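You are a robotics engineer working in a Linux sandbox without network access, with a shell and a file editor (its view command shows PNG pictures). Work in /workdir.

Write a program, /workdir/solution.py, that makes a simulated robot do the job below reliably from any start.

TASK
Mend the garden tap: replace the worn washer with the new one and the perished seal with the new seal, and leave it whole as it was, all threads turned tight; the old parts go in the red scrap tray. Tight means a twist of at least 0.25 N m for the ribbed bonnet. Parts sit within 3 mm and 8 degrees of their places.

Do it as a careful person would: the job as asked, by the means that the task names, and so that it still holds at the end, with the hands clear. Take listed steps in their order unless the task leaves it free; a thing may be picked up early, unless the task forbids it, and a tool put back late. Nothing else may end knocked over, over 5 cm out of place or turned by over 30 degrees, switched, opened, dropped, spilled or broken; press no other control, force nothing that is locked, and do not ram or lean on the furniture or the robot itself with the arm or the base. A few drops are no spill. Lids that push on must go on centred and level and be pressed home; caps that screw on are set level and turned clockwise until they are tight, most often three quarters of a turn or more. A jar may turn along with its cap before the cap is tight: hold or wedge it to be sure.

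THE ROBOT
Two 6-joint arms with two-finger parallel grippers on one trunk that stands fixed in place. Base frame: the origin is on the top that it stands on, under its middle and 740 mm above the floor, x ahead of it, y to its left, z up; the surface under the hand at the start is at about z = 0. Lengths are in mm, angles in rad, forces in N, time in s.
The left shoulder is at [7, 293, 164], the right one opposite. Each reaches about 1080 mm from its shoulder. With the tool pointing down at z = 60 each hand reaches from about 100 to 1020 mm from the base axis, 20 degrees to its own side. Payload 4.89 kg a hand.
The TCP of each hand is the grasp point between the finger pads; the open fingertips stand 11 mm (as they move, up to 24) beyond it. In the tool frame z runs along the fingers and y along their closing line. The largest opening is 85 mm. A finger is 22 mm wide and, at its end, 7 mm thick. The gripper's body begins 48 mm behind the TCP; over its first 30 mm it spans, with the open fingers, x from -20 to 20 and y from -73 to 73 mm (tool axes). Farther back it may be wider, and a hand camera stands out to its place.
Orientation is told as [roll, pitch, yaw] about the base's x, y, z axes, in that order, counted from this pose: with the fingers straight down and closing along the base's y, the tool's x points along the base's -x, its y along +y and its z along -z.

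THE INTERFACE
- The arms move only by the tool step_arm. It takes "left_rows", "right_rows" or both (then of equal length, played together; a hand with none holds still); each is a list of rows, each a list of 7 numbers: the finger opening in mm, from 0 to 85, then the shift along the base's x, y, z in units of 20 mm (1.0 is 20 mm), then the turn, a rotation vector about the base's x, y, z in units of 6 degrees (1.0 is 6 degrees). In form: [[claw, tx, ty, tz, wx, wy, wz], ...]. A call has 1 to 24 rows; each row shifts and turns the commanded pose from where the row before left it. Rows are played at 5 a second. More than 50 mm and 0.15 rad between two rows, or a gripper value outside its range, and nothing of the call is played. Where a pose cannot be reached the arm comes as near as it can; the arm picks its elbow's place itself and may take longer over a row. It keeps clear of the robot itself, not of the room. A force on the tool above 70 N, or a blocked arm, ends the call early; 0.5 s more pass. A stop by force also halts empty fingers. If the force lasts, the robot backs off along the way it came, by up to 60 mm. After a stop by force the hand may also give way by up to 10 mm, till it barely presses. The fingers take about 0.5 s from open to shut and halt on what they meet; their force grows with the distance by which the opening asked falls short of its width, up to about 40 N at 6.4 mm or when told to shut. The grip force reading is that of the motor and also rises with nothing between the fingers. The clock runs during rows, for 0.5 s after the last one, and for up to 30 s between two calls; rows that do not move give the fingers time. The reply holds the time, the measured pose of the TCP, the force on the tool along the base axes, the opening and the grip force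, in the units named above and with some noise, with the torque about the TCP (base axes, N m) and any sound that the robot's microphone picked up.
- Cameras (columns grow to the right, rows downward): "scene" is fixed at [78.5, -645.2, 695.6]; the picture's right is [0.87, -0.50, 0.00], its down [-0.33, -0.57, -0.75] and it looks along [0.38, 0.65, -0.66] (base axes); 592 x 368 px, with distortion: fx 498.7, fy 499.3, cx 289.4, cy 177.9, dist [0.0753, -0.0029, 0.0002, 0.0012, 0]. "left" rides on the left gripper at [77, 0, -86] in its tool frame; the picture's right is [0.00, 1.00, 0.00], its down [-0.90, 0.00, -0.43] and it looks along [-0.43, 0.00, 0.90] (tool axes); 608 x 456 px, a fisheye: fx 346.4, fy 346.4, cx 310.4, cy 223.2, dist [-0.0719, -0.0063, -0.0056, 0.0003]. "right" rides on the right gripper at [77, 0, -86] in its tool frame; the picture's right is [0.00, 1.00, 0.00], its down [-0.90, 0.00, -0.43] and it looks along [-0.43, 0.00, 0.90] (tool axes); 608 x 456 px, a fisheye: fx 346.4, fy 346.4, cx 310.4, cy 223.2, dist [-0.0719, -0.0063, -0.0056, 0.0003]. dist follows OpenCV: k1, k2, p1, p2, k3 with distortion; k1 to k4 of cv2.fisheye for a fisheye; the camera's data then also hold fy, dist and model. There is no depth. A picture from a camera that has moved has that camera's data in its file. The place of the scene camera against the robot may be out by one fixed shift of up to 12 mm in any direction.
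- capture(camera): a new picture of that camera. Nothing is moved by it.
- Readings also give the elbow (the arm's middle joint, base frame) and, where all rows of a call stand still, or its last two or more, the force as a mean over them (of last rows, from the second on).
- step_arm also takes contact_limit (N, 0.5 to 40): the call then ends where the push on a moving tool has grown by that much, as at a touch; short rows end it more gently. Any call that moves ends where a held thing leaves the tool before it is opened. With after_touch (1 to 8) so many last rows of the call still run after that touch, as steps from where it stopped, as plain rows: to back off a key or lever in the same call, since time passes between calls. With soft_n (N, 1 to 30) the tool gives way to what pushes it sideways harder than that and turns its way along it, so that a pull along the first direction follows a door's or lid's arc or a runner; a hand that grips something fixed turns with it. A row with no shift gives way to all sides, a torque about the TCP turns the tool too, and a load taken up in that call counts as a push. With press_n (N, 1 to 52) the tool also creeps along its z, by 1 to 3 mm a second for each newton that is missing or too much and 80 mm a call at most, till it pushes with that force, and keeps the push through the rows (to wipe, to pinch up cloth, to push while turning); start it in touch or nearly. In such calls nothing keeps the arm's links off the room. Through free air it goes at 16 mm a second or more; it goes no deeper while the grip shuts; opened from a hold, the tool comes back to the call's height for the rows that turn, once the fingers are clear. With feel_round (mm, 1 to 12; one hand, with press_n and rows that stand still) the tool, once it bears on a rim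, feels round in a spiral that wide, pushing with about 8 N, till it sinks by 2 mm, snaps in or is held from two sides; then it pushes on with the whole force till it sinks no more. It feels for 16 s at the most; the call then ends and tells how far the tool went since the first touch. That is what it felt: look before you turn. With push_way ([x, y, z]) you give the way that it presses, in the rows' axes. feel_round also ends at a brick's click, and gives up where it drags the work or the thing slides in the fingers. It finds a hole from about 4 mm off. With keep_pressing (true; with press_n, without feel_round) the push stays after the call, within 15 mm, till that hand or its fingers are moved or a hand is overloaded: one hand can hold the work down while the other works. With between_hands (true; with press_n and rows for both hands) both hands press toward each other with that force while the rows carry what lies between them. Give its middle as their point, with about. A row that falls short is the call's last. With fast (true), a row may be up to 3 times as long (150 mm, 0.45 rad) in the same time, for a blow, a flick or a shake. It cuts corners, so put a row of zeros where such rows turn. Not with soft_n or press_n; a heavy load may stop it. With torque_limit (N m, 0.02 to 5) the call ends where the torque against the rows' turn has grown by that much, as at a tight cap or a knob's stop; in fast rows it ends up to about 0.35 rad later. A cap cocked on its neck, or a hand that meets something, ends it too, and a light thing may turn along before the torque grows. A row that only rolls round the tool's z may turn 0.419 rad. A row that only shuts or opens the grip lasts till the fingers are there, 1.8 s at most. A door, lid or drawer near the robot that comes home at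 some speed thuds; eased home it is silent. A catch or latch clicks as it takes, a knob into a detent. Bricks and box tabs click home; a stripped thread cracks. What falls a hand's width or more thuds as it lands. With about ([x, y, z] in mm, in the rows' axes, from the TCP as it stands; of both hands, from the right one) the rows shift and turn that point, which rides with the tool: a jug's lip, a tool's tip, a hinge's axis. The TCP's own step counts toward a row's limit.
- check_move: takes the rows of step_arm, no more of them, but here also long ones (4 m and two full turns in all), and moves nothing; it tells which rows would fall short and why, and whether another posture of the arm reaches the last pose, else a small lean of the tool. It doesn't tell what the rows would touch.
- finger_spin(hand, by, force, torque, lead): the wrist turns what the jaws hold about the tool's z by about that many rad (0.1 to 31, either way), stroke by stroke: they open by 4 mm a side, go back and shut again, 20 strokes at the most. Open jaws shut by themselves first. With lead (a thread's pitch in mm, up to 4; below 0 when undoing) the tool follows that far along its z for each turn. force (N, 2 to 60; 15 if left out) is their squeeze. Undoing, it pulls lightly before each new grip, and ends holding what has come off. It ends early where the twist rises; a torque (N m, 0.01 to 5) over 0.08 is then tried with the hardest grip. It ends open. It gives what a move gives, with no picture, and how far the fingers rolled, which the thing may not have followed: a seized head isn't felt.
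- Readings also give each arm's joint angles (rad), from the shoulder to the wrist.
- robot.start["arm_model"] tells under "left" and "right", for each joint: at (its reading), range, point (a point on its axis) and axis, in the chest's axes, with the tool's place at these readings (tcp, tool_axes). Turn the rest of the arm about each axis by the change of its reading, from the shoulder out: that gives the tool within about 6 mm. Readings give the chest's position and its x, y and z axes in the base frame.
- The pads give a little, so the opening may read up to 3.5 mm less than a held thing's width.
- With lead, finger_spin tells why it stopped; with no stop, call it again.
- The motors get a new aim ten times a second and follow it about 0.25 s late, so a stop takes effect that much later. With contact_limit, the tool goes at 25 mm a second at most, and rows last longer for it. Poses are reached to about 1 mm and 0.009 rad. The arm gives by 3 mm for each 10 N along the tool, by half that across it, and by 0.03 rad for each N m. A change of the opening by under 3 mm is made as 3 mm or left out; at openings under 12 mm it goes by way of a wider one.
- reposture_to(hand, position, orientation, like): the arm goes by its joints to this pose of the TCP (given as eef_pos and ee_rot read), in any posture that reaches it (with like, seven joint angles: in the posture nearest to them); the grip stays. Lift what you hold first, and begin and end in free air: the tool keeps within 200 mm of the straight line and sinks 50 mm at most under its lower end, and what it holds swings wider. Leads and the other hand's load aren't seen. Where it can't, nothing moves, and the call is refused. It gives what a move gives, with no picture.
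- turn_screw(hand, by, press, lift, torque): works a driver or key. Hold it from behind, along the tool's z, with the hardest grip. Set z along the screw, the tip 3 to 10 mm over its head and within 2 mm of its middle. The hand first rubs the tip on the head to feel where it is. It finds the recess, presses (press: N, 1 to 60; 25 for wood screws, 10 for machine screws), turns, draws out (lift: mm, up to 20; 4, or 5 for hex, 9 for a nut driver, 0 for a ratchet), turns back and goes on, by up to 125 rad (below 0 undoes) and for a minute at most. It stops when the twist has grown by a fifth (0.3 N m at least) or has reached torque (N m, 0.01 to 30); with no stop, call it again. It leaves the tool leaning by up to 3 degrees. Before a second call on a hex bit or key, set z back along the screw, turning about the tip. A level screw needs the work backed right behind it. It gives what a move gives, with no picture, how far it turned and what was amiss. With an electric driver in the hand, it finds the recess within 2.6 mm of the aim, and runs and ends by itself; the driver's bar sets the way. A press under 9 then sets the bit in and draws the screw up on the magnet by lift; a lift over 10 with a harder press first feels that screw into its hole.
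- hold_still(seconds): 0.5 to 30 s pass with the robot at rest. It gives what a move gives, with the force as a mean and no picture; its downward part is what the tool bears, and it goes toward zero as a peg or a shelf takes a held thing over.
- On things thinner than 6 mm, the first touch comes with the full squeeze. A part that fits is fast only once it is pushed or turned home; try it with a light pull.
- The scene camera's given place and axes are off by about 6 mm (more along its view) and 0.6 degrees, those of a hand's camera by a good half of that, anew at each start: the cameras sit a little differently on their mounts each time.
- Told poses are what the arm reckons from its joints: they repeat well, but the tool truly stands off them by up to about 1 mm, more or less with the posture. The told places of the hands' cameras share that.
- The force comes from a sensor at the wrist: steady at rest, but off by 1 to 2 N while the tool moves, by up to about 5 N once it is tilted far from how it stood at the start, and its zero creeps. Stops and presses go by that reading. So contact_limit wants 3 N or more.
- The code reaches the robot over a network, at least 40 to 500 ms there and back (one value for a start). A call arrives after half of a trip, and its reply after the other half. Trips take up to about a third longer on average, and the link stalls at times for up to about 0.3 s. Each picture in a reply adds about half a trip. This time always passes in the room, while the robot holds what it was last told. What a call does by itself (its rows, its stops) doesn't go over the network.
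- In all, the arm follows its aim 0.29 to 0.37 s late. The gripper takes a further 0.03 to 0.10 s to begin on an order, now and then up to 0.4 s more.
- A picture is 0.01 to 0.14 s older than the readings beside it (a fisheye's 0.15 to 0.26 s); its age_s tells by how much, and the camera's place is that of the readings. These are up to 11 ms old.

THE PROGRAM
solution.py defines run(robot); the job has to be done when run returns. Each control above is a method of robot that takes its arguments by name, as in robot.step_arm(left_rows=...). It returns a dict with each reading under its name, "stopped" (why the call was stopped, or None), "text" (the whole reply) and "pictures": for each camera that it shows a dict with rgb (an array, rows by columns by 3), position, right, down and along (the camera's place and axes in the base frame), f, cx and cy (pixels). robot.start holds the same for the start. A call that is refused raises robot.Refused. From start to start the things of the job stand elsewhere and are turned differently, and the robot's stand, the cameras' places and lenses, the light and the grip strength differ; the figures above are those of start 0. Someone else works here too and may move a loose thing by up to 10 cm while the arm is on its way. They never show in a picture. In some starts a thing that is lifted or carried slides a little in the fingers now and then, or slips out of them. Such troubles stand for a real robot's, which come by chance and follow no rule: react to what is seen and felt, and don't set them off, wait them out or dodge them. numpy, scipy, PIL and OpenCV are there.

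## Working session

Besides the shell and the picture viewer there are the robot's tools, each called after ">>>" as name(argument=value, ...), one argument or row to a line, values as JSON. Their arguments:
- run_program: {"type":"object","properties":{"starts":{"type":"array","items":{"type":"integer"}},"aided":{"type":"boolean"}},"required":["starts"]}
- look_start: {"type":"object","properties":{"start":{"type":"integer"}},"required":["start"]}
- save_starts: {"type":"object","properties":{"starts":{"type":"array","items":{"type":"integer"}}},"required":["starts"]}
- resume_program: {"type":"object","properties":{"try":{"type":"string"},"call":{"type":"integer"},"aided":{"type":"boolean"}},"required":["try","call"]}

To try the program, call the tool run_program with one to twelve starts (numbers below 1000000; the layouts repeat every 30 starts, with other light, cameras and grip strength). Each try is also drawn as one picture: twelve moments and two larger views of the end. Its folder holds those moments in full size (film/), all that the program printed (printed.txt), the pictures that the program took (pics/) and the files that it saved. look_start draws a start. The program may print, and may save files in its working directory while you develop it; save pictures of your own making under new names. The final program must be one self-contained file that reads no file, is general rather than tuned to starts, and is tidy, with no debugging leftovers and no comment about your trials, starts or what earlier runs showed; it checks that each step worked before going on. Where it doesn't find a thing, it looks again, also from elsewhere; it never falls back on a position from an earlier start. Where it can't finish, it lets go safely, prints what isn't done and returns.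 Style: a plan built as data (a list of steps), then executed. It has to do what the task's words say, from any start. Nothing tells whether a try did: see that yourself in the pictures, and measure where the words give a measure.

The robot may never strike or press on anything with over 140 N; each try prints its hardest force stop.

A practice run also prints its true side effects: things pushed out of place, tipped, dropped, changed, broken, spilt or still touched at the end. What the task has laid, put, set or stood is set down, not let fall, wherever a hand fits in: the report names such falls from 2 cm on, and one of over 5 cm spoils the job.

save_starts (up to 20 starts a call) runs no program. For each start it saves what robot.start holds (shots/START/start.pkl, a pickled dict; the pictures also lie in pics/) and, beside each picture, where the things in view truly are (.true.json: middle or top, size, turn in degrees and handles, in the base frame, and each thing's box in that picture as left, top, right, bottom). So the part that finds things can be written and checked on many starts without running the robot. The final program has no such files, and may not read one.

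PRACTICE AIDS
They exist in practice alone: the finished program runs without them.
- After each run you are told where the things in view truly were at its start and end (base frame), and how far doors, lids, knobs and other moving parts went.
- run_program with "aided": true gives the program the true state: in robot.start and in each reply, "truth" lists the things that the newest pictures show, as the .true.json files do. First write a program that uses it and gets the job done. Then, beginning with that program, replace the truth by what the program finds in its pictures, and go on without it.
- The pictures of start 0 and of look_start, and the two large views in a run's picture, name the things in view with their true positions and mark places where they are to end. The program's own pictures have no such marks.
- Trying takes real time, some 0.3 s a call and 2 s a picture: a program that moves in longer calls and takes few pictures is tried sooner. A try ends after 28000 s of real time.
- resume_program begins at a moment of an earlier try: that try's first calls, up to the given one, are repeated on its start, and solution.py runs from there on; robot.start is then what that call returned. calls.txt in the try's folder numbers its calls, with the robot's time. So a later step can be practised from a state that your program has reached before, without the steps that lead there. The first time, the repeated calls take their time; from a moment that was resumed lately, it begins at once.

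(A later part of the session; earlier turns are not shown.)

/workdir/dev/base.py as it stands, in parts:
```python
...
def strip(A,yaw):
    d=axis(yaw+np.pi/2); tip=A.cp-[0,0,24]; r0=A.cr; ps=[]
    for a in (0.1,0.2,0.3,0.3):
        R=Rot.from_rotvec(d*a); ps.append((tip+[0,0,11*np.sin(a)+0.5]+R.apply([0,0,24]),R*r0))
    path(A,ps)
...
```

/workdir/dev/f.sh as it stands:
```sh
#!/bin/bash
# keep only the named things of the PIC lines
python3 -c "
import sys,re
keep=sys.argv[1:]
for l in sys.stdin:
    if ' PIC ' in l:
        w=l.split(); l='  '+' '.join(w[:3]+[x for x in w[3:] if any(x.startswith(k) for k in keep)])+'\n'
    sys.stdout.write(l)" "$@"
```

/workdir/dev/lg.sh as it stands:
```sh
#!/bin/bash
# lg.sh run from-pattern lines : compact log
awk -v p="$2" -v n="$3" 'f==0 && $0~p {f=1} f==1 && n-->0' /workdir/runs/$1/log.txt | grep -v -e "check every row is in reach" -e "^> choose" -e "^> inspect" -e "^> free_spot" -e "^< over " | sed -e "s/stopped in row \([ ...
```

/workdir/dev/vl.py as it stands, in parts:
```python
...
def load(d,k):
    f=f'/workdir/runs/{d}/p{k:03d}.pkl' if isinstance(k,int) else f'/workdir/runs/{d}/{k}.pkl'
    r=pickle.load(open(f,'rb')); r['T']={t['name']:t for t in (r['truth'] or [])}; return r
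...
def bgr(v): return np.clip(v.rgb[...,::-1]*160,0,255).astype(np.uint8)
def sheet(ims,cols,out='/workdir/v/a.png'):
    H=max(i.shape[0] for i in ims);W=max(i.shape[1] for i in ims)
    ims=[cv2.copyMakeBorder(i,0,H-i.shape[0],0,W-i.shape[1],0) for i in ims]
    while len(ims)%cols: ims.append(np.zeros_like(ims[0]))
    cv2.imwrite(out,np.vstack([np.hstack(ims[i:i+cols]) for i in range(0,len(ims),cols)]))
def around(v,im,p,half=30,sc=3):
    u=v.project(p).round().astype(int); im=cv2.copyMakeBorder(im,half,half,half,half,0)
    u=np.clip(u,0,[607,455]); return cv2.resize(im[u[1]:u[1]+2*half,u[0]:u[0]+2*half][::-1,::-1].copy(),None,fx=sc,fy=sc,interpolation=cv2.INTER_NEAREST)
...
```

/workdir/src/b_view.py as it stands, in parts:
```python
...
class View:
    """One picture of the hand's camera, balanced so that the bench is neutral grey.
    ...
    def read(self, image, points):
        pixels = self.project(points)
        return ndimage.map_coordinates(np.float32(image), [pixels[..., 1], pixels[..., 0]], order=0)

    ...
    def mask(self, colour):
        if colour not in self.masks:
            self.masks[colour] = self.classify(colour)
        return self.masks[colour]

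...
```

>>> run_program(
  starts=[209,186,180,181,182,184,187,190,192,193,195,196],
  aided=true,
)

```text
start 209: the program ran to its end; ended at 1074 s after 654 calls; force stops 12, the hardest at 70 N; side effects: tap washer worn was dropped, not set down; picture: runs/057_start209/film.png
truly, at the start (base frame, mm): new washer middle [397.0, -203.0, 16.0], turned 33.0 degrees; new seal middle [238.0, -329.0, 21.0], turned -128.0 degrees; brass spindle middle [218.0, -150.0, 125.0], turned -90.0 degrees; ribbed bonnet middle [218.0, -150.0, 110.0], turned -90.0 degrees; blue handwheel middle [218.0, -150.0, 152.0], turned -90.0 degrees; perished seal middle [218.0, -150.0, 90.0], turned -90.0 degrees; tap scrap top [311.0, -141.0, 4.0], turned 85.0 degrees; garden tap leaflet middle [578.0, -84.0, 133.0], turned -82.0 degrees; lid middle [628.0, 330.0, 153.0], turned -90.0 degrees
truly, at the end (base frame, mm): new washer middle [397.0, -203.0, 16.0], turned 33.0 degrees; new seal middle [239.0, -328.0, 22.0], turned -131.0 degrees; brass spindle middle [309.0, -4.0, 30.0], turned 0.0 degrees; ribbed bonnet middle [328.0, -264.0, 19.0], turned 59.0 degrees; blue handwheel middle [123.0, -101.0, 11.0], turned 0.0 degrees; worn washer middle [157.0, -114.0, 7.0], turned -151.0 degrees; perished seal middle [218.0, -150.0, 90.0], turned -90.0 degrees; tap scrap top [311.0, -141.0, 4.0], turned 85.0 degrees; red scrap tray middle [311.0, -141.0, 11.0], turned 85.0 degrees; single bobbin block middle [235.0, -328.0, 11.0], turned -129.0 degrees; garden tap leaflet middle [578.0, -84.0, 133.0], turned -82.0 degrees
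unscrew the bonnet: the bonnet slipped out of the fingers
put the worn washer in the scrap tray: the worn washer slipped out of the fingers
put the worn washer in the scrap tray: the worn washer could not be picked up
put the worn washer in the scrap tray: the worn washer could not be picked up
put the worn washer in the scrap tray: the worn washer could not be picked up
Not done: put the worn washer in the scrap tray; put the perished seal in the scrap tray; hang the new seal on the neck; put in the new washer; lay the new seal on its seat; put the spindle back; screw the bonnet on tight; press the handwheel on; take the hand clear

start 186: the program ran to its end; ended at 453 s after 294 calls; force stops 0; side effects: tap washer is still touched; picture: runs/057_start186/film.png
truly, at the start (base frame, mm): new washer middle [254.0, -135.0, 16.0], turned -52.0 degrees; new seal middle [240.0, -202.0, 21.0], turned -71.0 degrees; ribbed bonnet middle [218.0, 0.0, 110.0], turned -90.0 degrees; blue handwheel middle [218.0, 0.0, 152.0], turned -90.0 degrees; perished seal middle [218.0, 0.0, 90.0], turned -90.0 degrees; tap scrap top [238.0, 250.0, 4.0], turned -90.0 degrees; garden tap leaflet middle [427.0, 108.0, 133.0], turned -93.0 degrees; lid middle [628.0, 480.0, 153.0], turned -90.0 degrees
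truly, at the end (base frame, mm): new washer middle [220.0, -95.0, 27.0], turned -109.0 degrees; new seal middle [218.0, -1.0, 98.0], turned 60.0 degrees; brass spindle middle [129.0, -84.0, 30.0], turned 0.0 degrees; ribbed bonnet middle [128.0, 72.0, 19.0], turned 50.0 degrees; blue handwheel middle [53.0, -40.0, 11.0], turned -144.0 degrees; worn washer middle [239.0, 277.0, 20.0], turned -30.0 degrees; perished seal middle [239.0, 223.0, 6.0], turned 120.0 degrees; tap scrap top [239.0, 248.0, 4.0], turned -90.0 degrees; single bobbin block middle [246.0, -202.0, 11.0], turned -71.0 degrees; garden tap leaflet middle [427.0, 108.0, 133.0], turned -93.0 degrees; red scrap tray middle [239.0, 248.0, 11.0], turned -90.0 degrees
pull off the handwheel: the handwheel slipped out of the fingers
unscrew the bonnet: the bonnet slipped out of the fingers
hang the new seal on the neck: the new seal slipped out of the fingers
put in the new washer: the new washer slipped out of the fingers
~~^^^^^^^^^^^^^^^
  File "solution.py", line 1054, in put_aside
    options = [(penalty + 15 * rank, *goals) for rank, spot in enumerate(spots) for penalty, *goals in self.ways_down(spot)]
                                                                                                       ~~~~~~~~~~~~~~^^^^^^
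  File "solution.py", line 1046, in ways_down
    again = [self.aslant(part, foot, axis, yaw + flip, next_lean, yaw)] * (tilt > 0.3)
            ~~~~~~~~~~~~~~~~~~~~~~~~~~~~~~~~~~~~~~~~~~~~~~~~~~~~~~~~~~~~^~~~~~~~~~~~~~
TypeError: can't multiply sequence by non-int of type 'numpy.bool'

start 180: the program ran to its end; ended at 489 s after 328 calls; force stops 0; side effects: tap washer is still touched; picture: runs/057_start180/film.png
truly, at the start (base frame, mm): new washer middle [427.0, -39.0, 16.0], turned 81.0 degrees; new seal middle [307.0, -209.0, 21.0], turned -127.0 degrees; brass spindle middle [268.0, -50.0, 125.0], turned -90.0 degrees; ribbed bonnet middle [268.0, -50.0, 110.0], turned -90.0 degrees; blue handwheel middle [268.0, -50.0, 152.0], turned -90.0 degrees; perished seal middle [268.0, -50.0, 90.0], turned -90.0 degrees; tap scrap top [288.0, 200.0, 4.0], turned -90.0 degrees; garden tap leaflet middle [560.0, -97.0, 133.0], turned -92.0 degrees; lid middle [678.0, 430.0, 153.0], turned -90.0 degrees; penetrating oil can middle [678.0, 430.0, 81.0], turned -90.0 degrees; single bobbin block middle [307.0, -209.0, 11.0], turned -127.0 degrees; red scrap tray middle [288.0, 200.0, 11.0], turned -90.0 degrees
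truly, at the end (base frame, mm): new washer middle [362.0, 9.0, 28.0], turned 93.0 degrees; new seal middle [268.0, -49.0, 98.0], turned 149.0 degrees; brass spindle middle [176.0, 16.0, 30.0], turned 0.0 degrees; ribbed bonnet middle [360.0, -100.0, 19.0], turned 152.0 degrees; blue handwheel middle [164.0, -69.0, 11.0], turned 0.0 degrees; worn washer middle [287.0, 229.0, 20.0], turned -77.0 degrees; perished seal middle [288.0, 175.0, 6.0], turned 120.0 degrees; tap scrap top [288.0, 200.0, 4.0], turned -90.0 degrees; red scrap tray middle [288.0, 200.0, 11.0], turned -90.0 degrees; garden tap leaflet middle [560.0, -97.0, 133.0], turned -92.0 degrees; single bobbin block middle [309.0, -209.0, 11.0], turned -127.0 degrees
lift out the spindle: the spindle slipped out of the fingers
take out the worn washer and ease the new seal up on its bobbin: the worn washer slipped out of the fingers
hang the new seal on the neck: the new seal slipped out of the fingers
put in the new washer: the new washer slipped out of the fingers
~~^^^^^^^^^^^^^^^
  File "solution.py", line 1054, in put_aside
    options = [(penalty + 15 * rank, *goals) for rank, spot in enumerate(spots) for penalty, *goals in self.ways_down(spot)]
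                                                                                                       ~~~~~~~~~~~~~~^^^^^^
  File "solution.py", line 1046, in ways_down
    again = [self.aslant(part, foot, axis, yaw + flip, next_lean, yaw)] * (tilt > 0.3)
            ~~~~~~~~~~~~~~~~~~~~~~~~~~~~~~~~~~~~~~~~~~~~~~~~~~~~~~~~~~~~^~~~~~~~~~~~~~
TypeError: can't multiply sequence by non-int of type 'numpy.bool'

start 181: the program ran to its end; ended at 944 s after 680 calls; force stops 1, the hardest at 70 N; side effects: none; picture: runs/057_start181/film.png
truly, at the start (base frame, mm): new washer middle [309.0, -267.0, 16.0], turned 117.0 degrees; new seal middle [431.0, -147.0, 21.0], turned -117.0 degrees; ribbed bonnet middle [268.0, -100.0, 110.0], turned -90.0 degrees; blue handwheel middle [268.0, -100.0, 152.0], turned -90.0 degrees; perished seal middle [268.0, -100.0, 90.0], turned -90.0 degrees; tap scrap top [288.0, 150.0, 4.0], turned -90.0 degrees; garden tap leaflet middle [636.0, -38.0, 133.0], turned -95.0 degrees
truly, at the end (base frame, mm): new washer middle [268.0, -100.0, 104.0], turned -151.0 degrees; new seal middle [267.0, -100.0, 90.0], turned -173.0 degrees; brass spindle middle [268.0, -100.0, 125.0], turned 91.0 degrees; ribbed bonnet middle [268.0, -100.0, 118.0], turned -56.0 degrees; blue handwheel middle [172.0, -56.0, 11.0], turned 0.0 degrees; worn washer middle [288.0, 180.0, 20.0], turned -58.0 degrees; perished seal middle [289.0, 125.0, 6.0], turned 120.0 degrees; tap scrap top [288.0, 150.0, 4.0], turned -90.0 degrees; garden tap leaflet middle [636.0, -38.0, 133.0], turned -95.0 degrees; single bobbin block middle [428.0, -150.0, 11.0], turned -121.0 degrees; red scrap tray middle [288.0, 150.0, 11.0], turned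 -90.0 degrees
unscrew the bonnet: the bonnet slipped out of the fingers
lift out the spindle: the spindle slipped out of the fingers
take out the worn washer and ease the new seal up on its bobbin: the worn washer slipped out of the fingers
hang the new seal on the neck: the new seal slipped out of the fingers
screw the bonnet on tight: the bonnet does not go into its place
screw the bonnet on tight: the bonnet is not to be seen
screw the bonnet on tight: the bonnet is not to be seen
screw the bonnet on tight: the bonnet is not to be seen
Not done: screw the bonnet on tight; press the handwheel on; take the hand clear

start 182: the program ran to its end; ended at 202 s after 164 calls; force stops 0; side effects: tap knob on the floor; picture: runs/057_start182/film.png
truly, at the start (base frame, mm): new washer middle [378.0, -118.0, 16.0], turned -77.0 degrees; new seal middle [284.0, -216.0, 21.0], turned -117.0 degrees; brass spindle middle [268.0, -50.0, 125.0], turned -90.0 degrees; ribbed bonnet middle [268.0, -50.0, 110.0], turned -90.0 degrees; blue handwheel middle [268.0, -50.0, 152.0], turned -90.0 degrees; perished seal middle [268.0, -50.0, 90.0], turned -90.0 degrees; tap scrap top [288.0, 200.0, 4.0], turned -90.0 degrees; lid middle [678.0, 430.0, 153.0], turned -90.0 degrees; garden tap leaflet middle [527.0, -91.0, 133.0], turned -96.0 degrees; penetrating oil can middle [678.0, 430.0, 81.0], turned -90.0 degrees; red scrap tray middle [288.0, 200.0, 11.0], turned -90.0 degrees; steel parts dish middle [648.0, -570.0, 21.0], turned -90.0 degrees
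truly, at the end (base frame, mm): new washer middle [378.0, -118.0, 16.0], turned -77.0 degrees; new seal middle [284.0, -216.0, 21.0], turned -117.0 degrees; brass spindle middle [268.0, -50.0, 125.0], turned -89.0 degrees; ribbed bonnet middle [268.0, -50.0, 110.0], turned -90.0 degrees; blue handwheel middle [-774.0, -4748.0, -729.0], turned -70.0 degrees; perished seal middle [268.0, -50.0, 90.0], turned -90.0 degrees; tap scrap top [288.0, 200.0, 4.0], turned -90.0 degrees; garden tap leaflet middle [527.0, -91.0, 133.0], turned -96.0 degrees; single bobbin block middle [284.0, -216.0, 11.0], turned -117.0 degrees; red scrap tray middle [288.0, 200.0, 11.0], turned -90.0 degrees
pull off the handwheel: the handwheel slipped out of the fingers
pull off the handwheel: the handwheel is not to be seen
pull off the handwheel: the handwheel is not to be seen
pull off the handwheel: the handwheel is not to be seen
Not done: pull off the handwheel; unscrew the bonnet; lift out the spindle; take out the worn washer and ease the new seal up on its bobbin; put the worn washer in the scrap tray; put the perished seal in the scrap tray; hang the new seal on the neck; put in the new washer; lay the new seal on its seat; put the spindle back; screw the bonnet on tight; press the handwheel on; take the hand clear

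start 184: the program ran to its end; ended at 980 s after 746 calls; force stops 0; side effects: tap seal worn was dropped, not set down; picture: runs/057_start184/film.png
truly, at the start (base frame, mm): new washer middle [242.0, -179.0, 16.0], turned -129.0 degrees; new seal middle [355.0, -220.0, 21.0], turned -68.0 degrees; brass spindle middle [268.0, -50.0, 125.0], turned -90.0 degrees; ribbed bonnet middle [268.0, -50.0, 110.0], turned -90.0 degrees; blue handwheel middle [268.0, -50.0, 152.0], turned -90.0 degrees; perished seal middle [268.0, -50.0, 90.0], turned -90.0 degrees; tap scrap top [288.0, 200.0, 4.0], turned -90.0 degrees; garden tap leaflet middle [596.0, 81.0, 133.0], turned -82.0 degrees; steel parts dish middle [648.0, -570.0, 21.0], turned -90.0 degrees; single bobbin block middle [355.0, -220.0, 11.0], turned -68.0 degrees
truly, at the end (base frame, mm): new washer middle [242.0, -179.0, 16.0], turned -129.0 degrees; new seal middle [351.0, -220.0, 22.0], turned -69.0 degrees; brass spindle middle [180.0, 7.0, 30.0], turned 0.0 degrees; ribbed bonnet middle [369.0, -17.0, 19.0], turned 100.0 degrees; blue handwheel middle [168.0, -81.0, 11.0], turned 0.0 degrees; worn washer middle [288.0, 230.0, 20.0], turned -120.0 degrees; perished seal middle [292.0, 6.0, 14.0], turned 3.0 degrees; tap scrap top [288.0, 200.0, 4.0], turned -90.0 degrees; red scrap tray middle [288.0, 200.0, 11.0], turned -90.0 degrees; garden tap leaflet middle [596.0, 81.0, 133.0], turned -82.0 degrees
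take out the worn washer and ease the new seal up on its bobbin: the worn washer slipped out of the fingers
put the perished seal in the scrap tray: the old seal slipped out of the fingers
put the perished seal in the scrap tray: the old seal is not to be seen
put the perished seal in the scrap tray: the old seal is not to be seen
put the perished seal in the scrap tray: the old seal is not to be seen
Not done: put the perished seal in the scrap tray; hang the new seal on the neck; put in the new washer; lay the new seal on its seat; put the spindle back; screw the bonnet on tight; press the handwheel on; take the hand clear

start 187: the program ran to its end; ended at 193 s after 170 calls; force stops 0; side effects: tap knob on the floor; picture: runs/057_start187/film.png
truly, at the start (base frame, mm): new washer middle [237.0, -224.0, 16.0], turned 35.0 degrees; new seal middle [349.0, -84.0, 21.0], turned -97.0 degrees; ribbed bonnet middle [218.0, -50.0, 110.0], turned -90.0 degrees; blue handwheel middle [218.0, -50.0, 152.0], turned -90.0 degrees; perished seal middle [218.0, -50.0, 90.0], turned -90.0 degrees; tap scrap top [238.0, 200.0, 4.0], turned -90.0 degrees; garden tap leaflet middle [534.0, 54.0, 133.0], turned -95.0 degrees; steel parts dish middle [598.0, -570.0, 21.0], turned -90.0 degrees; lid middle [628.0, 430.0, 153.0], turned -90.0 degrees; single bobbin block middle [349.0, -84.0, 11.0], turned -97.0 degrees
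truly, at the end (base frame, mm): new washer middle [237.0, -224.0, 16.0], turned 35.0 degrees; new seal middle [349.0, -84.0, 21.0], turned -97.0 degrees; brass spindle middle [217.0, -50.0, 125.0], turned -90.0 degrees; ribbed bonnet middle [218.0, -50.0, 110.0], turned -90.0 degrees; blue handwheel middle [-3146.0, -163.0, -719.0], turned 85.0 degrees; perished seal middle [218.0, -50.0, 90.0], turned -90.0 degrees; tap scrap top [238.0, 200.0, 4.0], turned -90.0 degrees; garden tap leaflet middle [534.0, 54.0, 133.0], turned -95.0 degrees; single bobbin block middle [349.0, -84.0, 11.0], turned -97.0 degrees
pull off the handwheel: the handwheel slipped out of the fingers
pull off the handwheel: the handwheel is not to be seen
pull off the handwheel: the handwheel is not to be seen
pull off the handwheel: the handwheel is not to be seen
Not done: pull off the handwheel; unscrew the bonnet; lift out the spindle; take out the worn washer and ease the new seal up on its bobbin; put the worn washer in the scrap tray; put the perished seal in the scrap tray; hang the new seal on the neck; put in the new washer; lay the new seal on its seat; put the spindle back; screw the bonnet on tight; press the handwheel on; take the hand clear

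start 190: the program ran to its end; ended at 786 s after 681 calls; force stops 0; side effects: tap seal worn was dropped, not set down; picture: runs/057_start190/film.png
truly, at the start (base frame, mm): new washer middle [179.0, -56.0, 16.0], turned 91.0 degrees; new seal middle [282.0, -223.0, 21.0], turned -98.0 degrees; ribbed bonnet middle [268.0, -50.0, 110.0], turned -90.0 degrees; blue handwheel middle [268.0, -50.0, 152.0], turned -90.0 degrees; perished seal middle [268.0, -50.0, 90.0], turned -90.0 degrees; tap scrap top [288.0, 200.0, 4.0], turned -90.0 degrees; garden tap leaflet middle [524.0, -55.0, 133.0], turned -86.0 degrees; lid middle [678.0, 430.0, 153.0], turned -90.0 degrees; single bobbin block middle [282.0, -223.0, 11.0], turned -98.0 degrees; penetrating oil can middle [678.0, 430.0, 81.0], turned -90.0 degrees; red scrap tray middle [288.0, 200.0, 11.0], turned -90.0 degrees
truly, at the end (base frame, mm): new washer middle [179.0, -56.0, 16.0], turned 91.0 degrees; new seal middle [279.0, -222.0, 22.0], turned -97.0 degrees; brass spindle middle [355.0, -141.0, 30.0], turned 0.0 degrees; ribbed bonnet middle [184.0, -144.0, 19.0], turned 130.0 degrees; blue handwheel middle [180.0, 32.0, 11.0], turned 0.0 degrees; worn washer middle [288.0, 230.0, 20.0], turned 90.0 degrees; perished seal middle [310.0, 68.0, 11.0], turned -103.0 degrees; tap scrap top [288.0, 200.0, 4.0], turned -90.0 degrees; single bobbin block middle [282.0, -223.0, 11.0], turned -98.0 degrees; garden tap leaflet middle [553.0, -59.0, 133.0], turned -93.0 degrees; red scrap tray middle [288.0, 200.0, 11.0], turned -90.0 degrees
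take out the worn washer and ease the new seal up on its bobbin: the worn washer slipped out of the fingers
put the perished seal in the scrap tray: the old seal slipped out of the fingers
put the perished seal in the scrap tray: the old seal is not to be seen
put the perished seal in the scrap tray: the old seal is not to be seen
put the perished seal in the scrap tray: the old seal is not to be seen
Not done: put the perished seal in the scrap tray; hang the new seal on the neck; put in the new washer; lay the new seal on its seat; put the spindle back; screw the bonnet on tight; press the handwheel on; take the hand clear

start 192: the program ran to its end; ended at 978 s after 685 calls; force stops 1, the hardest at 92 N; side effects: tap seal worn was dropped, not set down; picture: runs/057_start192/film.png
truly, at the start (base frame, mm): new washer middle [359.0, -17.0, 16.0], turned -109.0 degrees; new seal middle [387.0, -167.0, 21.0], turned -63.0 degrees; ribbed bonnet middle [268.0, 0.0, 110.0], turned -90.0 degrees; blue handwheel middle [268.0, 0.0, 152.0], turned -90.0 degrees; perished seal middle [268.0, 0.0, 90.0], turned -90.0 degrees; tap scrap top [288.0, 250.0, 4.0], turned -90.0 degrees; garden tap leaflet middle [598.0, 31.0, 133.0], turned -94.0 degrees; lid middle [678.0, 480.0, 153.0], turned -90.0 degrees; single bobbin block middle [387.0, -167.0, 11.0], turned -63.0 degrees; red scrap tray middle [288.0, 250.0, 11.0], turned -90.0 degrees; penetrating oil can middle [678.0, 480.0, 81.0], turned -90.0 degrees
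truly, at the end (base frame, mm): new washer middle [359.0, -17.0, 16.0], turned -109.0 degrees; new seal middle [388.0, -169.0, 21.0], turned -61.0 degrees; brass spindle middle [359.0, 68.0, 30.0], turned 0.0 degrees; ribbed bonnet middle [180.0, -60.0, 19.0], turned 50.0 degrees; blue handwheel middle [172.0, 44.0, 11.0], turned 0.0 degrees; worn washer middle [287.0, 278.0, 20.0], turned 91.0 degrees; perished seal middle [393.0, 11.0, 2.0], turned -173.0 degrees; tap scrap top [288.0, 250.0, 4.0], turned -90.0 degrees; red scrap tray middle [288.0, 250.0, 11.0], turned -90.0 degrees
unscrew the bonnet: the bonnet slipped out of the fingers
put the worn washer in the scrap tray: the worn washer slipped out of the fingers
put the perished seal in the scrap tray: the old seal slipped out of the fingers
put the perished seal in the scrap tray: the arm did not get there
put the perished seal in the scrap tray: the old seal is not to be seen
put the perished seal in the scrap tray: the old seal is not to be seen
Not done: put the perished seal in the scrap tray; hang the new seal on the neck; put in the new washer; lay the new seal on its seat; put the spindle back; screw the bonnet on tight; press the handwheel on; take the hand clear

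start 193: the program ran to its end; ended at 987 s after 666 calls; force stops 0; side effects: tap seal worn was dropped, not set down; picture: runs/057_start193/film.png
truly, at the start (base frame, mm): new washer middle [353.0, -29.0, 16.0], turned 38.0 degrees; new seal middle [248.0, -195.0, 21.0], turned -92.0 degrees; brass spindle middle [268.0, -50.0, 125.0], turned -90.0 degrees; ribbed bonnet middle [268.0, -50.0, 110.0], turned -90.0 degrees; blue handwheel middle [268.0, -50.0, 152.0], turned -90.0 degrees; perished seal middle [268.0, -50.0, 90.0], turned -90.0 degrees; tap scrap top [288.0, 200.0, 4.0], turned -90.0 degrees; garden tap leaflet middle [504.0, -183.0, 133.0], turned -93.0 degrees; lid middle [678.0, 430.0, 153.0], turned -90.0 degrees; penetrating oil can middle [678.0, 430.0, 81.0], turned -90.0 degrees; red scrap tray middle [288.0, 200.0, 11.0], turned -90.0 degrees
truly, at the end (base frame, mm): new washer middle [353.0, -29.0, 16.0], turned 38.0 degrees; new seal middle [244.0, -194.0, 22.0], turned -92.0 degrees; brass spindle middle [361.0, 92.0, 30.0], turned 0.0 degrees; ribbed bonnet middle [172.0, 16.0, 19.0], turned 129.0 degrees; blue handwheel middle [164.0, -72.0, 11.0], turned 0.0 degrees; worn washer middle [289.0, 229.0, 20.0], turned 0.0 degrees; perished seal middle [382.0, -21.0, 2.0], turned 115.0 degrees; tap scrap top [288.0, 200.0, 4.0], turned -90.0 degrees; red scrap tray middle [288.0, 200.0, 11.0], turned -90.0 degrees; single bobbin block middle [248.0, -195.0, 11.0], turned -92.0 degrees; garden tap leaflet middle [504.0, -183.0, 133.0], turned -93.0 degrees
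lift out the spindle: the spindle slipped out of the fingers
put the perished seal in the scrap tray: the old seal slipped out of the fingers
put the perished seal in the scrap tray: the old seal is not to be seen
put the perished seal in the scrap tray: the old seal is not to be seen
put the perished seal in the scrap tray: the old seal is not to be seen
Not done: put the perished seal in the scrap tray; hang the new seal on the neck; put in the new washer; lay the new seal on its seat; put the spindle back; screw the bonnet on tight; press the handwheel on; take the hand clear

start 195: the program ran to its end; ended at 888 s after 524 calls; force stops 0; side effects: none; picture: runs/057_start195/film.png
truly, at the start (base frame, mm): new washer middle [186.0, -113.0, 16.0], turned 81.0 degrees; new seal middle [338.0, -335.0, 21.0], turned -106.0 degrees; ribbed bonnet middle [268.0, -150.0, 110.0], turned -90.0 degrees; blue handwheel middle [268.0, -150.0, 152.0], turned -90.0 degrees; perished seal middle [268.0, -150.0, 90.0], turned -90.0 degrees; tap scrap top [288.0, 100.0, 4.0], turned -90.0 degrees; garden tap leaflet middle [578.0, -227.0, 133.0], turned -77.0 degrees; steel parts dish middle [648.0, -670.0, 21.0], turned -90.0 degrees; lid middle [678.0, 330.0, 153.0], turned -90.0 degrees
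truly, at the end (base frame, mm): new washer middle [186.0, -113.0, 16.0], turned 81.0 degrees; new seal middle [330.0, -236.0, 11.0], turned -55.0 degrees; brass spindle middle [175.0, -28.0, 30.0], turned 45.0 degrees; ribbed bonnet middle [364.0, -228.0, 19.0], turned 134.0 degrees; blue handwheel middle [371.0, -143.0, 11.0], turned -60.0 degrees; worn washer middle [288.0, 129.0, 20.0], turned 1.0 degrees; perished seal middle [288.0, 75.0, 6.0], turned 120.0 degrees; tap scrap top [289.0, 100.0, 4.0], turned -90.0 degrees; single bobbin block middle [343.0, -333.0, 11.0], turned -106.0 degrees; garden tap leaflet middle [578.0, -227.0, 133.0], turned -77.0 degrees; red scrap tray middle [289.0, 100.0, 11.0], turned -90.0 degrees
unscrew the bonnet: the bonnet slipped out of the fingers
put the perished seal in the scrap tray: the old seal slipped out of the fingers
hang the new seal on the neck: the new seal slipped out of the fingers
hang the new seal on the neck: the new seal could not be picked up
hang the new seal on the neck: the new seal could not be picked up
hang the new seal on the neck: the new seal could not be picked up
Not done: hang the new seal on the neck; put in the new washer; lay the new seal on its seat; put the spindle back; screw the bonnet on tight; press the handwheel on; take the hand clear

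start 196: the program ran to its end; ended at 509 s after 331 calls; force stops 0; side effects: none; picture: runs/057_start196/film.png
truly, at the start (base frame, mm): new washer middle [284.0, -44.0, 16.0], turned 87.0 degrees; new seal middle [240.0, -174.0, 21.0], turned -127.0 degrees; ribbed bonnet middle [168.0, -50.0, 110.0], turned -90.0 degrees; blue handwheel middle [168.0, -50.0, 152.0], turned -90.0 degrees; perished seal middle [168.0, -50.0, 90.0], turned -90.0 degrees; tap scrap top [188.0, 200.0, 4.0], turned -90.0 degrees; garden tap leaflet middle [503.0, -81.0, 133.0], turned -83.0 degrees; lid middle [578.0, 430.0, 153.0], turned -90.0 degrees
truly, at the end (base frame, mm): new washer middle [284.0, -44.0, 16.0], turned 87.0 degrees; new seal middle [240.0, -174.0, 21.0], turned -127.0 degrees; ribbed bonnet middle [328.0, -116.0, 19.0], turned 63.0 degrees; blue handwheel middle [259.0, 40.0, 11.0], turned -30.0 degrees; perished seal middle [168.0, -50.0, 90.0], turned -90.0 degrees; tap scrap top [188.0, 200.0, 4.0], turned -90.0 degrees; steel parts dish middle [548.0, -570.0, 21.0], turned -90.0 degrees; garden tap leaflet middle [503.0, -81.0, 133.0], turned -83.0 degrees; single bobbin block middle [240.0, -174.0, 11.0], turned -127.0 degrees
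unscrew the bonnet: the bonnet slipped out of the fingers
lift out the spindle: the spindle slipped out of the fingers
lift out the spindle: the spindle is not to be seen
lift out the spindle: the spindle is not to be seen
lift out the spindle: the spindle is not to be seen
Not done: lift out the spindle; take out the worn washer and ease the new seal up on its bobbin; put the worn washer in the scrap tray; put the perished seal in the scrap tray; hang the new seal on the neck; put in the new washer; lay the new seal on its seat; put the spindle back; screw the bonnet on tight; press the handwheel on; take the hand clear
```

```bash
cd /workdir; for d in runs/057_*; do echo "== $d"; awk '/^DROP/{print; f=1; next} f&&/ PIC /{print; f=0}' $d/log.txt | python3 -c "
import sys
K={'handwheel':'handwhe','bonnet':'bonnet','spindle':'spindle','worn washer':'worwash','new washer':'newwash','old seal':'perseal','new seal':'newseal'}
for l in sys.stdin:
    if l.startswith('DROP'): n=l[5:l.index(' [')]; print(' ',l.strip(),end=' -> ')
    else: print([w for w in l.split() if w.startswith(K[n])])
"; done
```

```text
== runs/057_start180
  DROP spindle [267.3, -48.5, 179.1] -> ['spindle[177,16,177]']
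  DROP worn washer [306.6, -208.8, 178.7] -> ['worwash[306,-210,38]']
  DROP new seal [316.6, -207.8, 71.4] -> ['newseal[303,-209,21]/14']
  DROP new washer [307.6, -46.3, 178.9] -> ['newwash[424,25,8]/103']
== runs/057_start181
  DROP bonnet [267.8, -100.2, 171.1] -> ['bonnet[172,-145,198]']
  DROP spindle [307.6, -81.6, 202.4] -> ['spindle[338,-127,8]/97']
  DROP worn washer [431.3, -146.8, 178.8] -> ['worwash[431,-147,38]']
  DROP new seal [376.1, -131.7, 159.7] -> ['newseal[424,-144,21]/18']
== runs/057_start182
  DROP handwheel [176.4, -82.0, 203.3] -> ['handwhe[-815,-3100,-719]/90']
== runs/057_start184
  DROP worn washer [356.3, -220.2, 178.2] -> ['worwash[359,-225,38]']
  DROP old seal [273.4, -10.9, 160.3] -> ['perseal[292,6,14]/174']
== runs/057_start186
  DROP handwheel [150.7, -45.0, 203.7] -> ['handwhe[53,-40,11]/180']
  DROP bonnet [217.6, 0.3, 147.8] -> ['bonnet[128,72,199]']
  DROP new seal [231.5, -79.3, 160.1] -> ['newseal[205,-94,2]']
  DROP new washer [235.8, -67.3, 178.3] -> ['newwash[219,-95,8]/103']
== runs/057_start187
  DROP handwheel [139.8, -91.7, 203.6] -> ['handwhe[-2324,-159,-719]/90']
== runs/057_start190
  DROP worn washer [268.5, -50.3, 158.6] -> ['worwash[283,-224,150]']
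  DROP old seal [275.5, 55.1, 160.1] -> ['perseal[310,68,11]/150']
== runs/057_start192
  DROP bonnet [267.3, -0.6, 155.1] -> ['bonnet[180,-60,198]']
  DROP worn washer [332.1, 75.1, 178.3] -> ['worwash[360,-45,16]']
  DROP old seal [274.6, 30.7, 159.6] -> ['perseal[393,11,2]']
== runs/057_start193
  DROP spindle [266.1, -49.8, 182.5] -> ['spindle[361,92,177]']
  DROP old seal [272.2, 12.6, 160.0] -> ['perseal[382,-21,2]']
== runs/057_start195
  DROP bonnet [267.2, -151.0, 186.2] -> ['bonnet[364,-228,199]']
  DROP new seal [267.1, -142.5, 159.6] -> ['newseal[330,-236,11]/149']
== runs/057_start196
  DROP bonnet [166.7, -50.1, 174.2] -> ['bonnet[327,-116,198]']
  DROP spindle [187.6, -21.3, 202.6] -> ['spindle[168,-50,125]']
== runs/057_start209
  DROP bonnet [217.5, -149.4, 147.8] -> ['bonnet[328,-264,198]']
  DROP worn washer [316.4, -109.1, 178.6] -> []
```

```bash
cd /workdir && dev/lg.sh 057_start209 'DROP worn' 200 200 | dev/f.sh worwash | grep -v -e '^> study' -e '^< study' -e '^> search' -e '^< search' -e 'w 70\.' -e 'w 69\.' -e PIC| head -60; grep -h -e 'force on the tool' -e leant -e blocked runs/057_start{209,181,192}/log.txt | grep -v contact_limit | cut -c1-330
```

```text
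DROP worn washer [316.4,-109.1,178.6]
  #142 step2 t277 [316.5,-109.1,178.5] [0.002,0.202,0.0] F [0.5,-0.4,-1.1] Tz 0.01 w 0.0  
  #143 step2 t279 [316.5,-109.1,178.5] [0.002,0.202,0.0] F [0.3,-0.2,-0.9] Tz 0.01 w 24.1  
<! over Trouble('the worn washer slipped out of the fingers')
<! put_in_tray Trouble('the worn washer slipped out of the fingers')
<! scrap_worn_washer Trouble('the worn washer slipped out of the fingers')
> recover [] 
> scrap_worn_washer [] 
   AT worn washer lost [ 312.99 -109.01   16.5 ] tilt 0 way 0 [sc 1.00 al 1.00 seen 0.99 ov 0.95]
  #154 step16 t296 [312.3,-109.1,329.9] [~,-0.003] F [-0.2,-0.4,-0.8] Tz 0.0 w 85.1  
   AT worn washer bench [ 156.32 -114.73    7.34] tilt 102 way -71 [sc 0.90 al 1.00 seen 0.88 ov 0.78]
> fetch ['worn washer'] 
   AT worn washer bench [ 156.38 -115.05    7.34] tilt 102 way -70 [sc 0.88 al 1.00 seen 0.86 ov 0.77]
> turn_up ['worn washer'] 
< choose [158.84,-121.97,25.6,-1.23,0.0,0.0]
  #175 step5 t321 [158.7,-122.5,76.7] [~,-1.232] F [-0.2,-0.4,0.3] Tz 0.01 w 23.5  
  #176 step2 t322 [159.1,-121.5,75.4] [~,-1.23] F [0.1,-0.2,0.2] Tz 0.01 w 23.5  
  #177 step2 t324 [158.6,-122.4,75.4] [~,-1.23] F [-0.1,-0.1,-0.1] Tz 0.01 w 23.5  
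  #178 step16 t327 [158.7,-122.2,38.6] [~,-1.232] F [-1.5,-1.0,-0.5] Tz 0.01 w 23.2 {cl: 3.0} ['TOUCH 10']
  #179 step1 t328 [158.5,-122.3,40.9] [~,-1.224] F [-0.2,-0.1,-0.4] Tz 0.01 w 23.5  
> grasp ['worn washer'] 
  #180 step2 t330 [158.5,-122.2,40.9] [~,-1.224] F [-0.1,-0.2,-0.5] Tz 0.01 w 0.0  
  #181 step2 t331 [158.5,-122.2,40.9] [~,-1.224] F [-0.2,-0.2,-0.5] Tz 0.01 w 24.1  
< grasp False
  #182 step3 t333 [158.5,-122.3,156.8] [~,-1.224] F [-0.4,-0.6,0.1] Tz 0.0 w 24.1  
   AT worn washer bench [ 156.45 -115.09    7.34] tilt 102 way -71 [sc 0.87 al 1.00 seen 0.86 ov 0.75]
> turn_up ['worn washer'] 
< choose [158.86,-122.02,25.6,-1.24,0.0,0.0]
  #194 step24 t351 [155.3,-116.6,155.9] [~,-0.143] F [-0.4,-0.2,-0.2] Tz 0.02 w 24.4  
  #195 step11 t354 [158.4,-122.8,76.5] [~,-1.239] F [0.1,-0.5,0.3] Tz 0.02 w 24.4  
  #196 step2 t356 [158.8,-121.8,75.5] [~,-1.239] F [-0.3,-0.4,-0.2] Tz 0.02 w 24.4  
  #197 step16 t359 [158.6,-121.1,39.3] [~,-1.241] F [-0.6,-0.6,-0.9] Tz 0.01 w 24.4 {cl: 3.0} ['TOUCH 10']
  #198 step1 t360 [158.5,-121.1,40.8] [~,-1.241] F [-0.5,-0.3,-0.1] Tz 0.01 w 24.4  
> grasp ['worn washer'] 
  #199 step2 t362 [158.5,-121.0,40.8] [~,-1.241] F [-0.5,-0.1,-0.2] Tz 0.01 w 0.0  
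  #200 step2 t363 [158.5,-121.0,40.8] [~,-1.241] F [-0.7,-0.1,0.0] Tz 0.01 w 24.1  
< grasp False
  #201 step3 t365 [158.7,-121.1,155.9] [~,-1.241] F [-0.7,-0.2,-0.3] Tz 0.02 w 24.1  
   AT worn washer bench [ 156.48 -115.11    7.34] tilt 102 way -71 [sc 0.88 al 1.00 seen 0.86 ov 0.76]
> turn_up ['worn washer'] 
< choose [158.9,-122.04,25.6,-1.23,0.0,0.0]
  #213 step24 t383 [156.0,-116.5,156.3] [~,-0.147] F [-0.4,0.0,-0.1] Tz 0.0 w 24.1  
  #214 step11 t386 [158.5,-122.5,76.5] [~,-1.232] F [-0.2,-0.4,-0.2] Tz 0.03 w 24.1  
  #215 step2 t388 [158.7,-122.5,75.4] [~,-1.232] F [-0.5,0.0,0.0] Tz 0.03 w 24.1  
  #216 step2 t389 [159.3,-121.6,75.2] [~,-1.232] F [-0.4,0.1,0.0] Tz 0.03 w 24.1  
  #217 step16 t392 [158.6,-121.9,38.8] [~,-1.234] F [-0.6,-1.0,-1.2] Tz 0.0 w 24.1 {cl: 3.0} ['stopped in row 9 (right hand): the force on the tool passed its limit at 70 N (the readings are from afte
  #218 step1 t393 [158.6,-121.9,40.6] [~,-1.236] F [-0.2,-0.3,-0.5] Tz 0.0 w 24.1  
> grasp ['worn washer'] 
  #219 step2 t395 [158.6,-121.8,40.6] [~,-1.236] F [-0.3,-0.5,-0.7] Tz 0.0 w 0.0  
  #220 step2 t396 [158.6,-121.8,40.6] [~,-1.236] F [-0.6,-0.2,-0.6] Tz 0.0 w 24.1  
< grasp False
  #221 step3 t398 [158.4,-121.8,157.0] [~,-1.236] F [-0.5,-0.4,-0.3] Tz 0.01 w 24.1  
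   AT worn washer bench [ 156.68 -115.09    7.34] tilt 102 way -71 [sc 0.88 al 1.00 seen 0.86 ov 0.77]
> turn_up ['worn washer'] 
< choose [159.06,-122.03,25.6,-1.24,0.0,0.0]
  #233 step24 t416 [158.1,-116.4,156.2] [~,-0.147] F [-0.1,-0.1,-0.2] Tz 0.02 w 24.4  
  #234 step11 t419 [160.2,-122.3,76.0] [~,-1.243] F [-0.1,-0.2,0.0] Tz 0.03 w 24.4  
  #235 step2 t421 [159.0,-121.6,74.9] [~,-1.243] F [-0.2,-0.2,0.0] Tz 0.02 w 24.4  
  #236 step16 t423 [158.9,-121.8,40.3] [~,-1.243] F [-0.4,0.6,0.2] Tz 0.02 w 24.4 {cl: 3.0} ['stopped in row 10 (right hand): the force on the tool passed its limit at 70 N (the readings are from afte
  #237 step1 t424 [158.5,-121.9,41.2] [~,-1.243] F [-0.6,-0.2,-0.9] Tz 0.01 w 24.4  
  #427 step2 t661 [266.6, -100.1, 135.1] [0.011, -0.012, -3.08] F [0.0, -0.1, -0.2] Tz 0.0 w 37.5  ['stopped in row 2 (right hand): the force on the tool passed its limit at 70 N (the readings are from after the']
  #372 step11 t575 [657.0, -200.8, 166.3] [-0.011, -0.047, 1.119] F [-0.1, -0.9, -0.4] Tz 0.01 w 69.9  ['stopped in row 11 (right hand): the force on the tool passed its limit at 92 N (the readings are from after th']
```

```bash
cd /workdir && for s in 184 190 192 193; do echo == $s; awk '/^DROP old/{f=1} f' runs/057_start$s/log.txt | grep -e '> study' -e ' AT ' -e PIC -e '<! scrap' | dev/f.sh perseal | cut -c1-110 | head -22 | tr '\n' ';' | sed 's/  */ /g; s/old seal//g; s/PIC//g'; echo; done
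```

```text
== 184
<! scrap_old_seal Trouble('the  slipped out of the fingers');> study ['', [264.78, 6.8, 0.0]] ; #192  24 perseal[292,6,14]/174; #195  25 perseal[292,6,14]/174; #198  26 perseal[292,6,14]/174; AT  lost [264.78 6.8 0. ] tilt 0 way 0 [sc 0.40 al 0.86 seen 0.55 ov 0.21]; #202  27 perseal[292,6,14]/174;> study ['', [258.78, 44.95, 0.0]] ; #205  28 perseal[292,6,14]/174; #208  29 perseal[292,6,14]/174; #211  30 perseal[292,6,14]/174; AT  lost [264.78 6.8 0. ] tilt 0 way 0 [sc 0.71 al 0.78 seen 0.36 ov 0.37];> study ['', [306.38, 6.98, 0.0]] ; #215  31 perseal[292,6,14]/174; #218  32 perseal[292,6,14]/174; #221  33 perseal[292,6,14]/174; AT  lost [264.78 6.8 0. ] tilt 0 way 0 [sc 0.79 al 0.72 seen 0.80 ov 0.36];> study ['', [371.71, 3.83, 0.0]] ; #224  34 perseal[292,6,14]/174; #227  35 perseal[292,6,14]/174; #230  36 perseal[292,6,14]/174; AT  lost [264.78 6.8 0. ] tilt 0 way 0 [sc 0.98 al 0.67 seen 0.33 ov 0.34];
== 190
<! scrap_old_seal Trouble('the  slipped out of the fingers');> study ['', [259.39, 65.87, 0.0]] ; #176  20 perseal[310,68,11]/150; #179  21 perseal[310,68,11]/150; #182  22 perseal[310,68,11]/150; AT  lost [259.39 65.87 0. ] tilt 0 way 0 [sc 0.47 al 0.86 seen 0.63 ov 0.26]; #185  23 perseal[310,68,11]/150;> study ['', [287.23, 65.94, 0.0]] ; #188  24 perseal[310,68,11]/150; #191  25 perseal[310,68,11]/150; #194  26 perseal[310,68,11]/150; AT  lost [259.39 65.87 0. ] tilt 0 way 0 [sc 0.39 al 0.81 seen 0.80 ov 0.22];> study ['', [241.08, -37.93, 0.0]] ; #198  27 perseal[310,68,11]/150; #201  28 perseal[310,68,11]/150; #204  29 perseal[310,68,11]/150; AT  lost [259.39 65.87 0. ] tilt 0 way 0 [sc 0.39 al 0.81 seen 0.80 ov 0.22];> study ['', [407.0, 127.84, 0.0]] ; #207  30 perseal[310,68,11]/150; #210  31 perseal[310,68,11]/150; AT  lost [259.39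 65.87 0. ] tilt 0 way 0 [sc 0.39 al 0.81 seen 0.80 ov 0.22]; #214  32 perseal[310,68,11]/150;
== 192
<! scrap_old_seal Trouble('the  slipped out of the fingers');> study ['', [268.71, 46.63, 0.0]] ; #215  28 perseal[393,11,2]; #218  29 perseal[393,11,2]; #221  30 perseal[393,11,2]; AT  lost [268.71 46.63 0. ] tilt 0 way 0 [sc 0.25 al 0.92 seen 0.68 ov 0.12]; #224  31 perseal[393,11,2];> study ['', [307.31, 18.06, 0.0]] ; #227  32 perseal[393,11,2]; #230  33 perseal[393,11,2]; #233  34 perseal[393,11,2]; AT  lost [268.71 46.63 0. ] tilt 0 way 0 [sc 0.25 al 0.92 seen 0.68 ov 0.12];> study ['', [307.64, -47.59, 0.0]] ; #236  35 perseal[393,11,2]; #239  36 perseal[393,11,2]; #242  37 perseal[393,11,2]; AT  lost [268.71 46.63 0. ] tilt 0 way 0 [sc 0.25 al 0.92 seen 0.68 ov 0.12];> study ['', [387.3, 25.05, 0.0]] ; #245  38 perseal[393,11,2]; #248  39 perseal[393,11,2]; #251  40 perseal[393,11,2]; AT  lost [268.71 46.63 0. ] tilt 0 way 0 [sc 0.72 al 0.99 seen 1.00 ov 0.43];
== 193
<! scrap_old_seal Trouble('the  slipped out of the fingers');> study ['', [258.52, 29.07, 0.0]] ; #182  20 perseal[382,-21,2]; #185  21 perseal[382,-21,2]; #188  22 perseal[382,-21,2]; AT  lost [258.52 29.07 0. ] tilt 0 way 0 [sc 0.42 al 0.80 seen 0.45 ov 0.21]; #192  23 perseal[382,-21,2];> study ['', [288.07, 85.66, 0.0]] ; #195  24 perseal[382,-21,2]; #198  25 perseal[382,-21,2]; #201  26 perseal[382,-21,2]; AT  lost [258.52 29.07 0. ] tilt 0 way 0 [sc 0.42 al 0.89 seen 0.94 ov 0.24];> study ['', [368.78, -12.88, 0.0]] ; #205  27 perseal[382,-21,2]; #208  28 perseal[382,-21,2]; #211  29 perseal[382,-21,2]; AT  lost [258.52 29.07 0. ] tilt 0 way 0 [sc 0.61 al 0.99 seen 1.00 ov 0.33]; #215  30 perseal[382,-21,2];> study ['', [244.59, 54.29, 0.0]] ; #218  31 perseal[382,-21,2]; #221  32 perseal[382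,-21,2]; #224  33 perseal[382,-21,2];
```

```bash
cd /workdir && cat > dev/w9.py <<'E'
exec(open('/workdir/dev/vl.py').read())
ims=[]
for d,ks in [('057_start184',[24,25,27,31]),('057_start190',[20,22,23,25]),('057_start192',[31,38,39,40]),('057_start193',[23,27,28,29])]:
    row=[]
    for k in ks:
        r=load(d,k); v=View(r['pic'],np.zeros(6)); c=np.array(r['T']['perished seal']['centre'])
        im=bgr(v); m=im.copy(); m[v.mask('dull')]=(255,0,255)
        row+= [around(v,im,c,40,2),around(v,m,c,40,2)]
    ims+=row
sheet(ims,8)
E
python dev/w9.py
```

```text
(no output)
```

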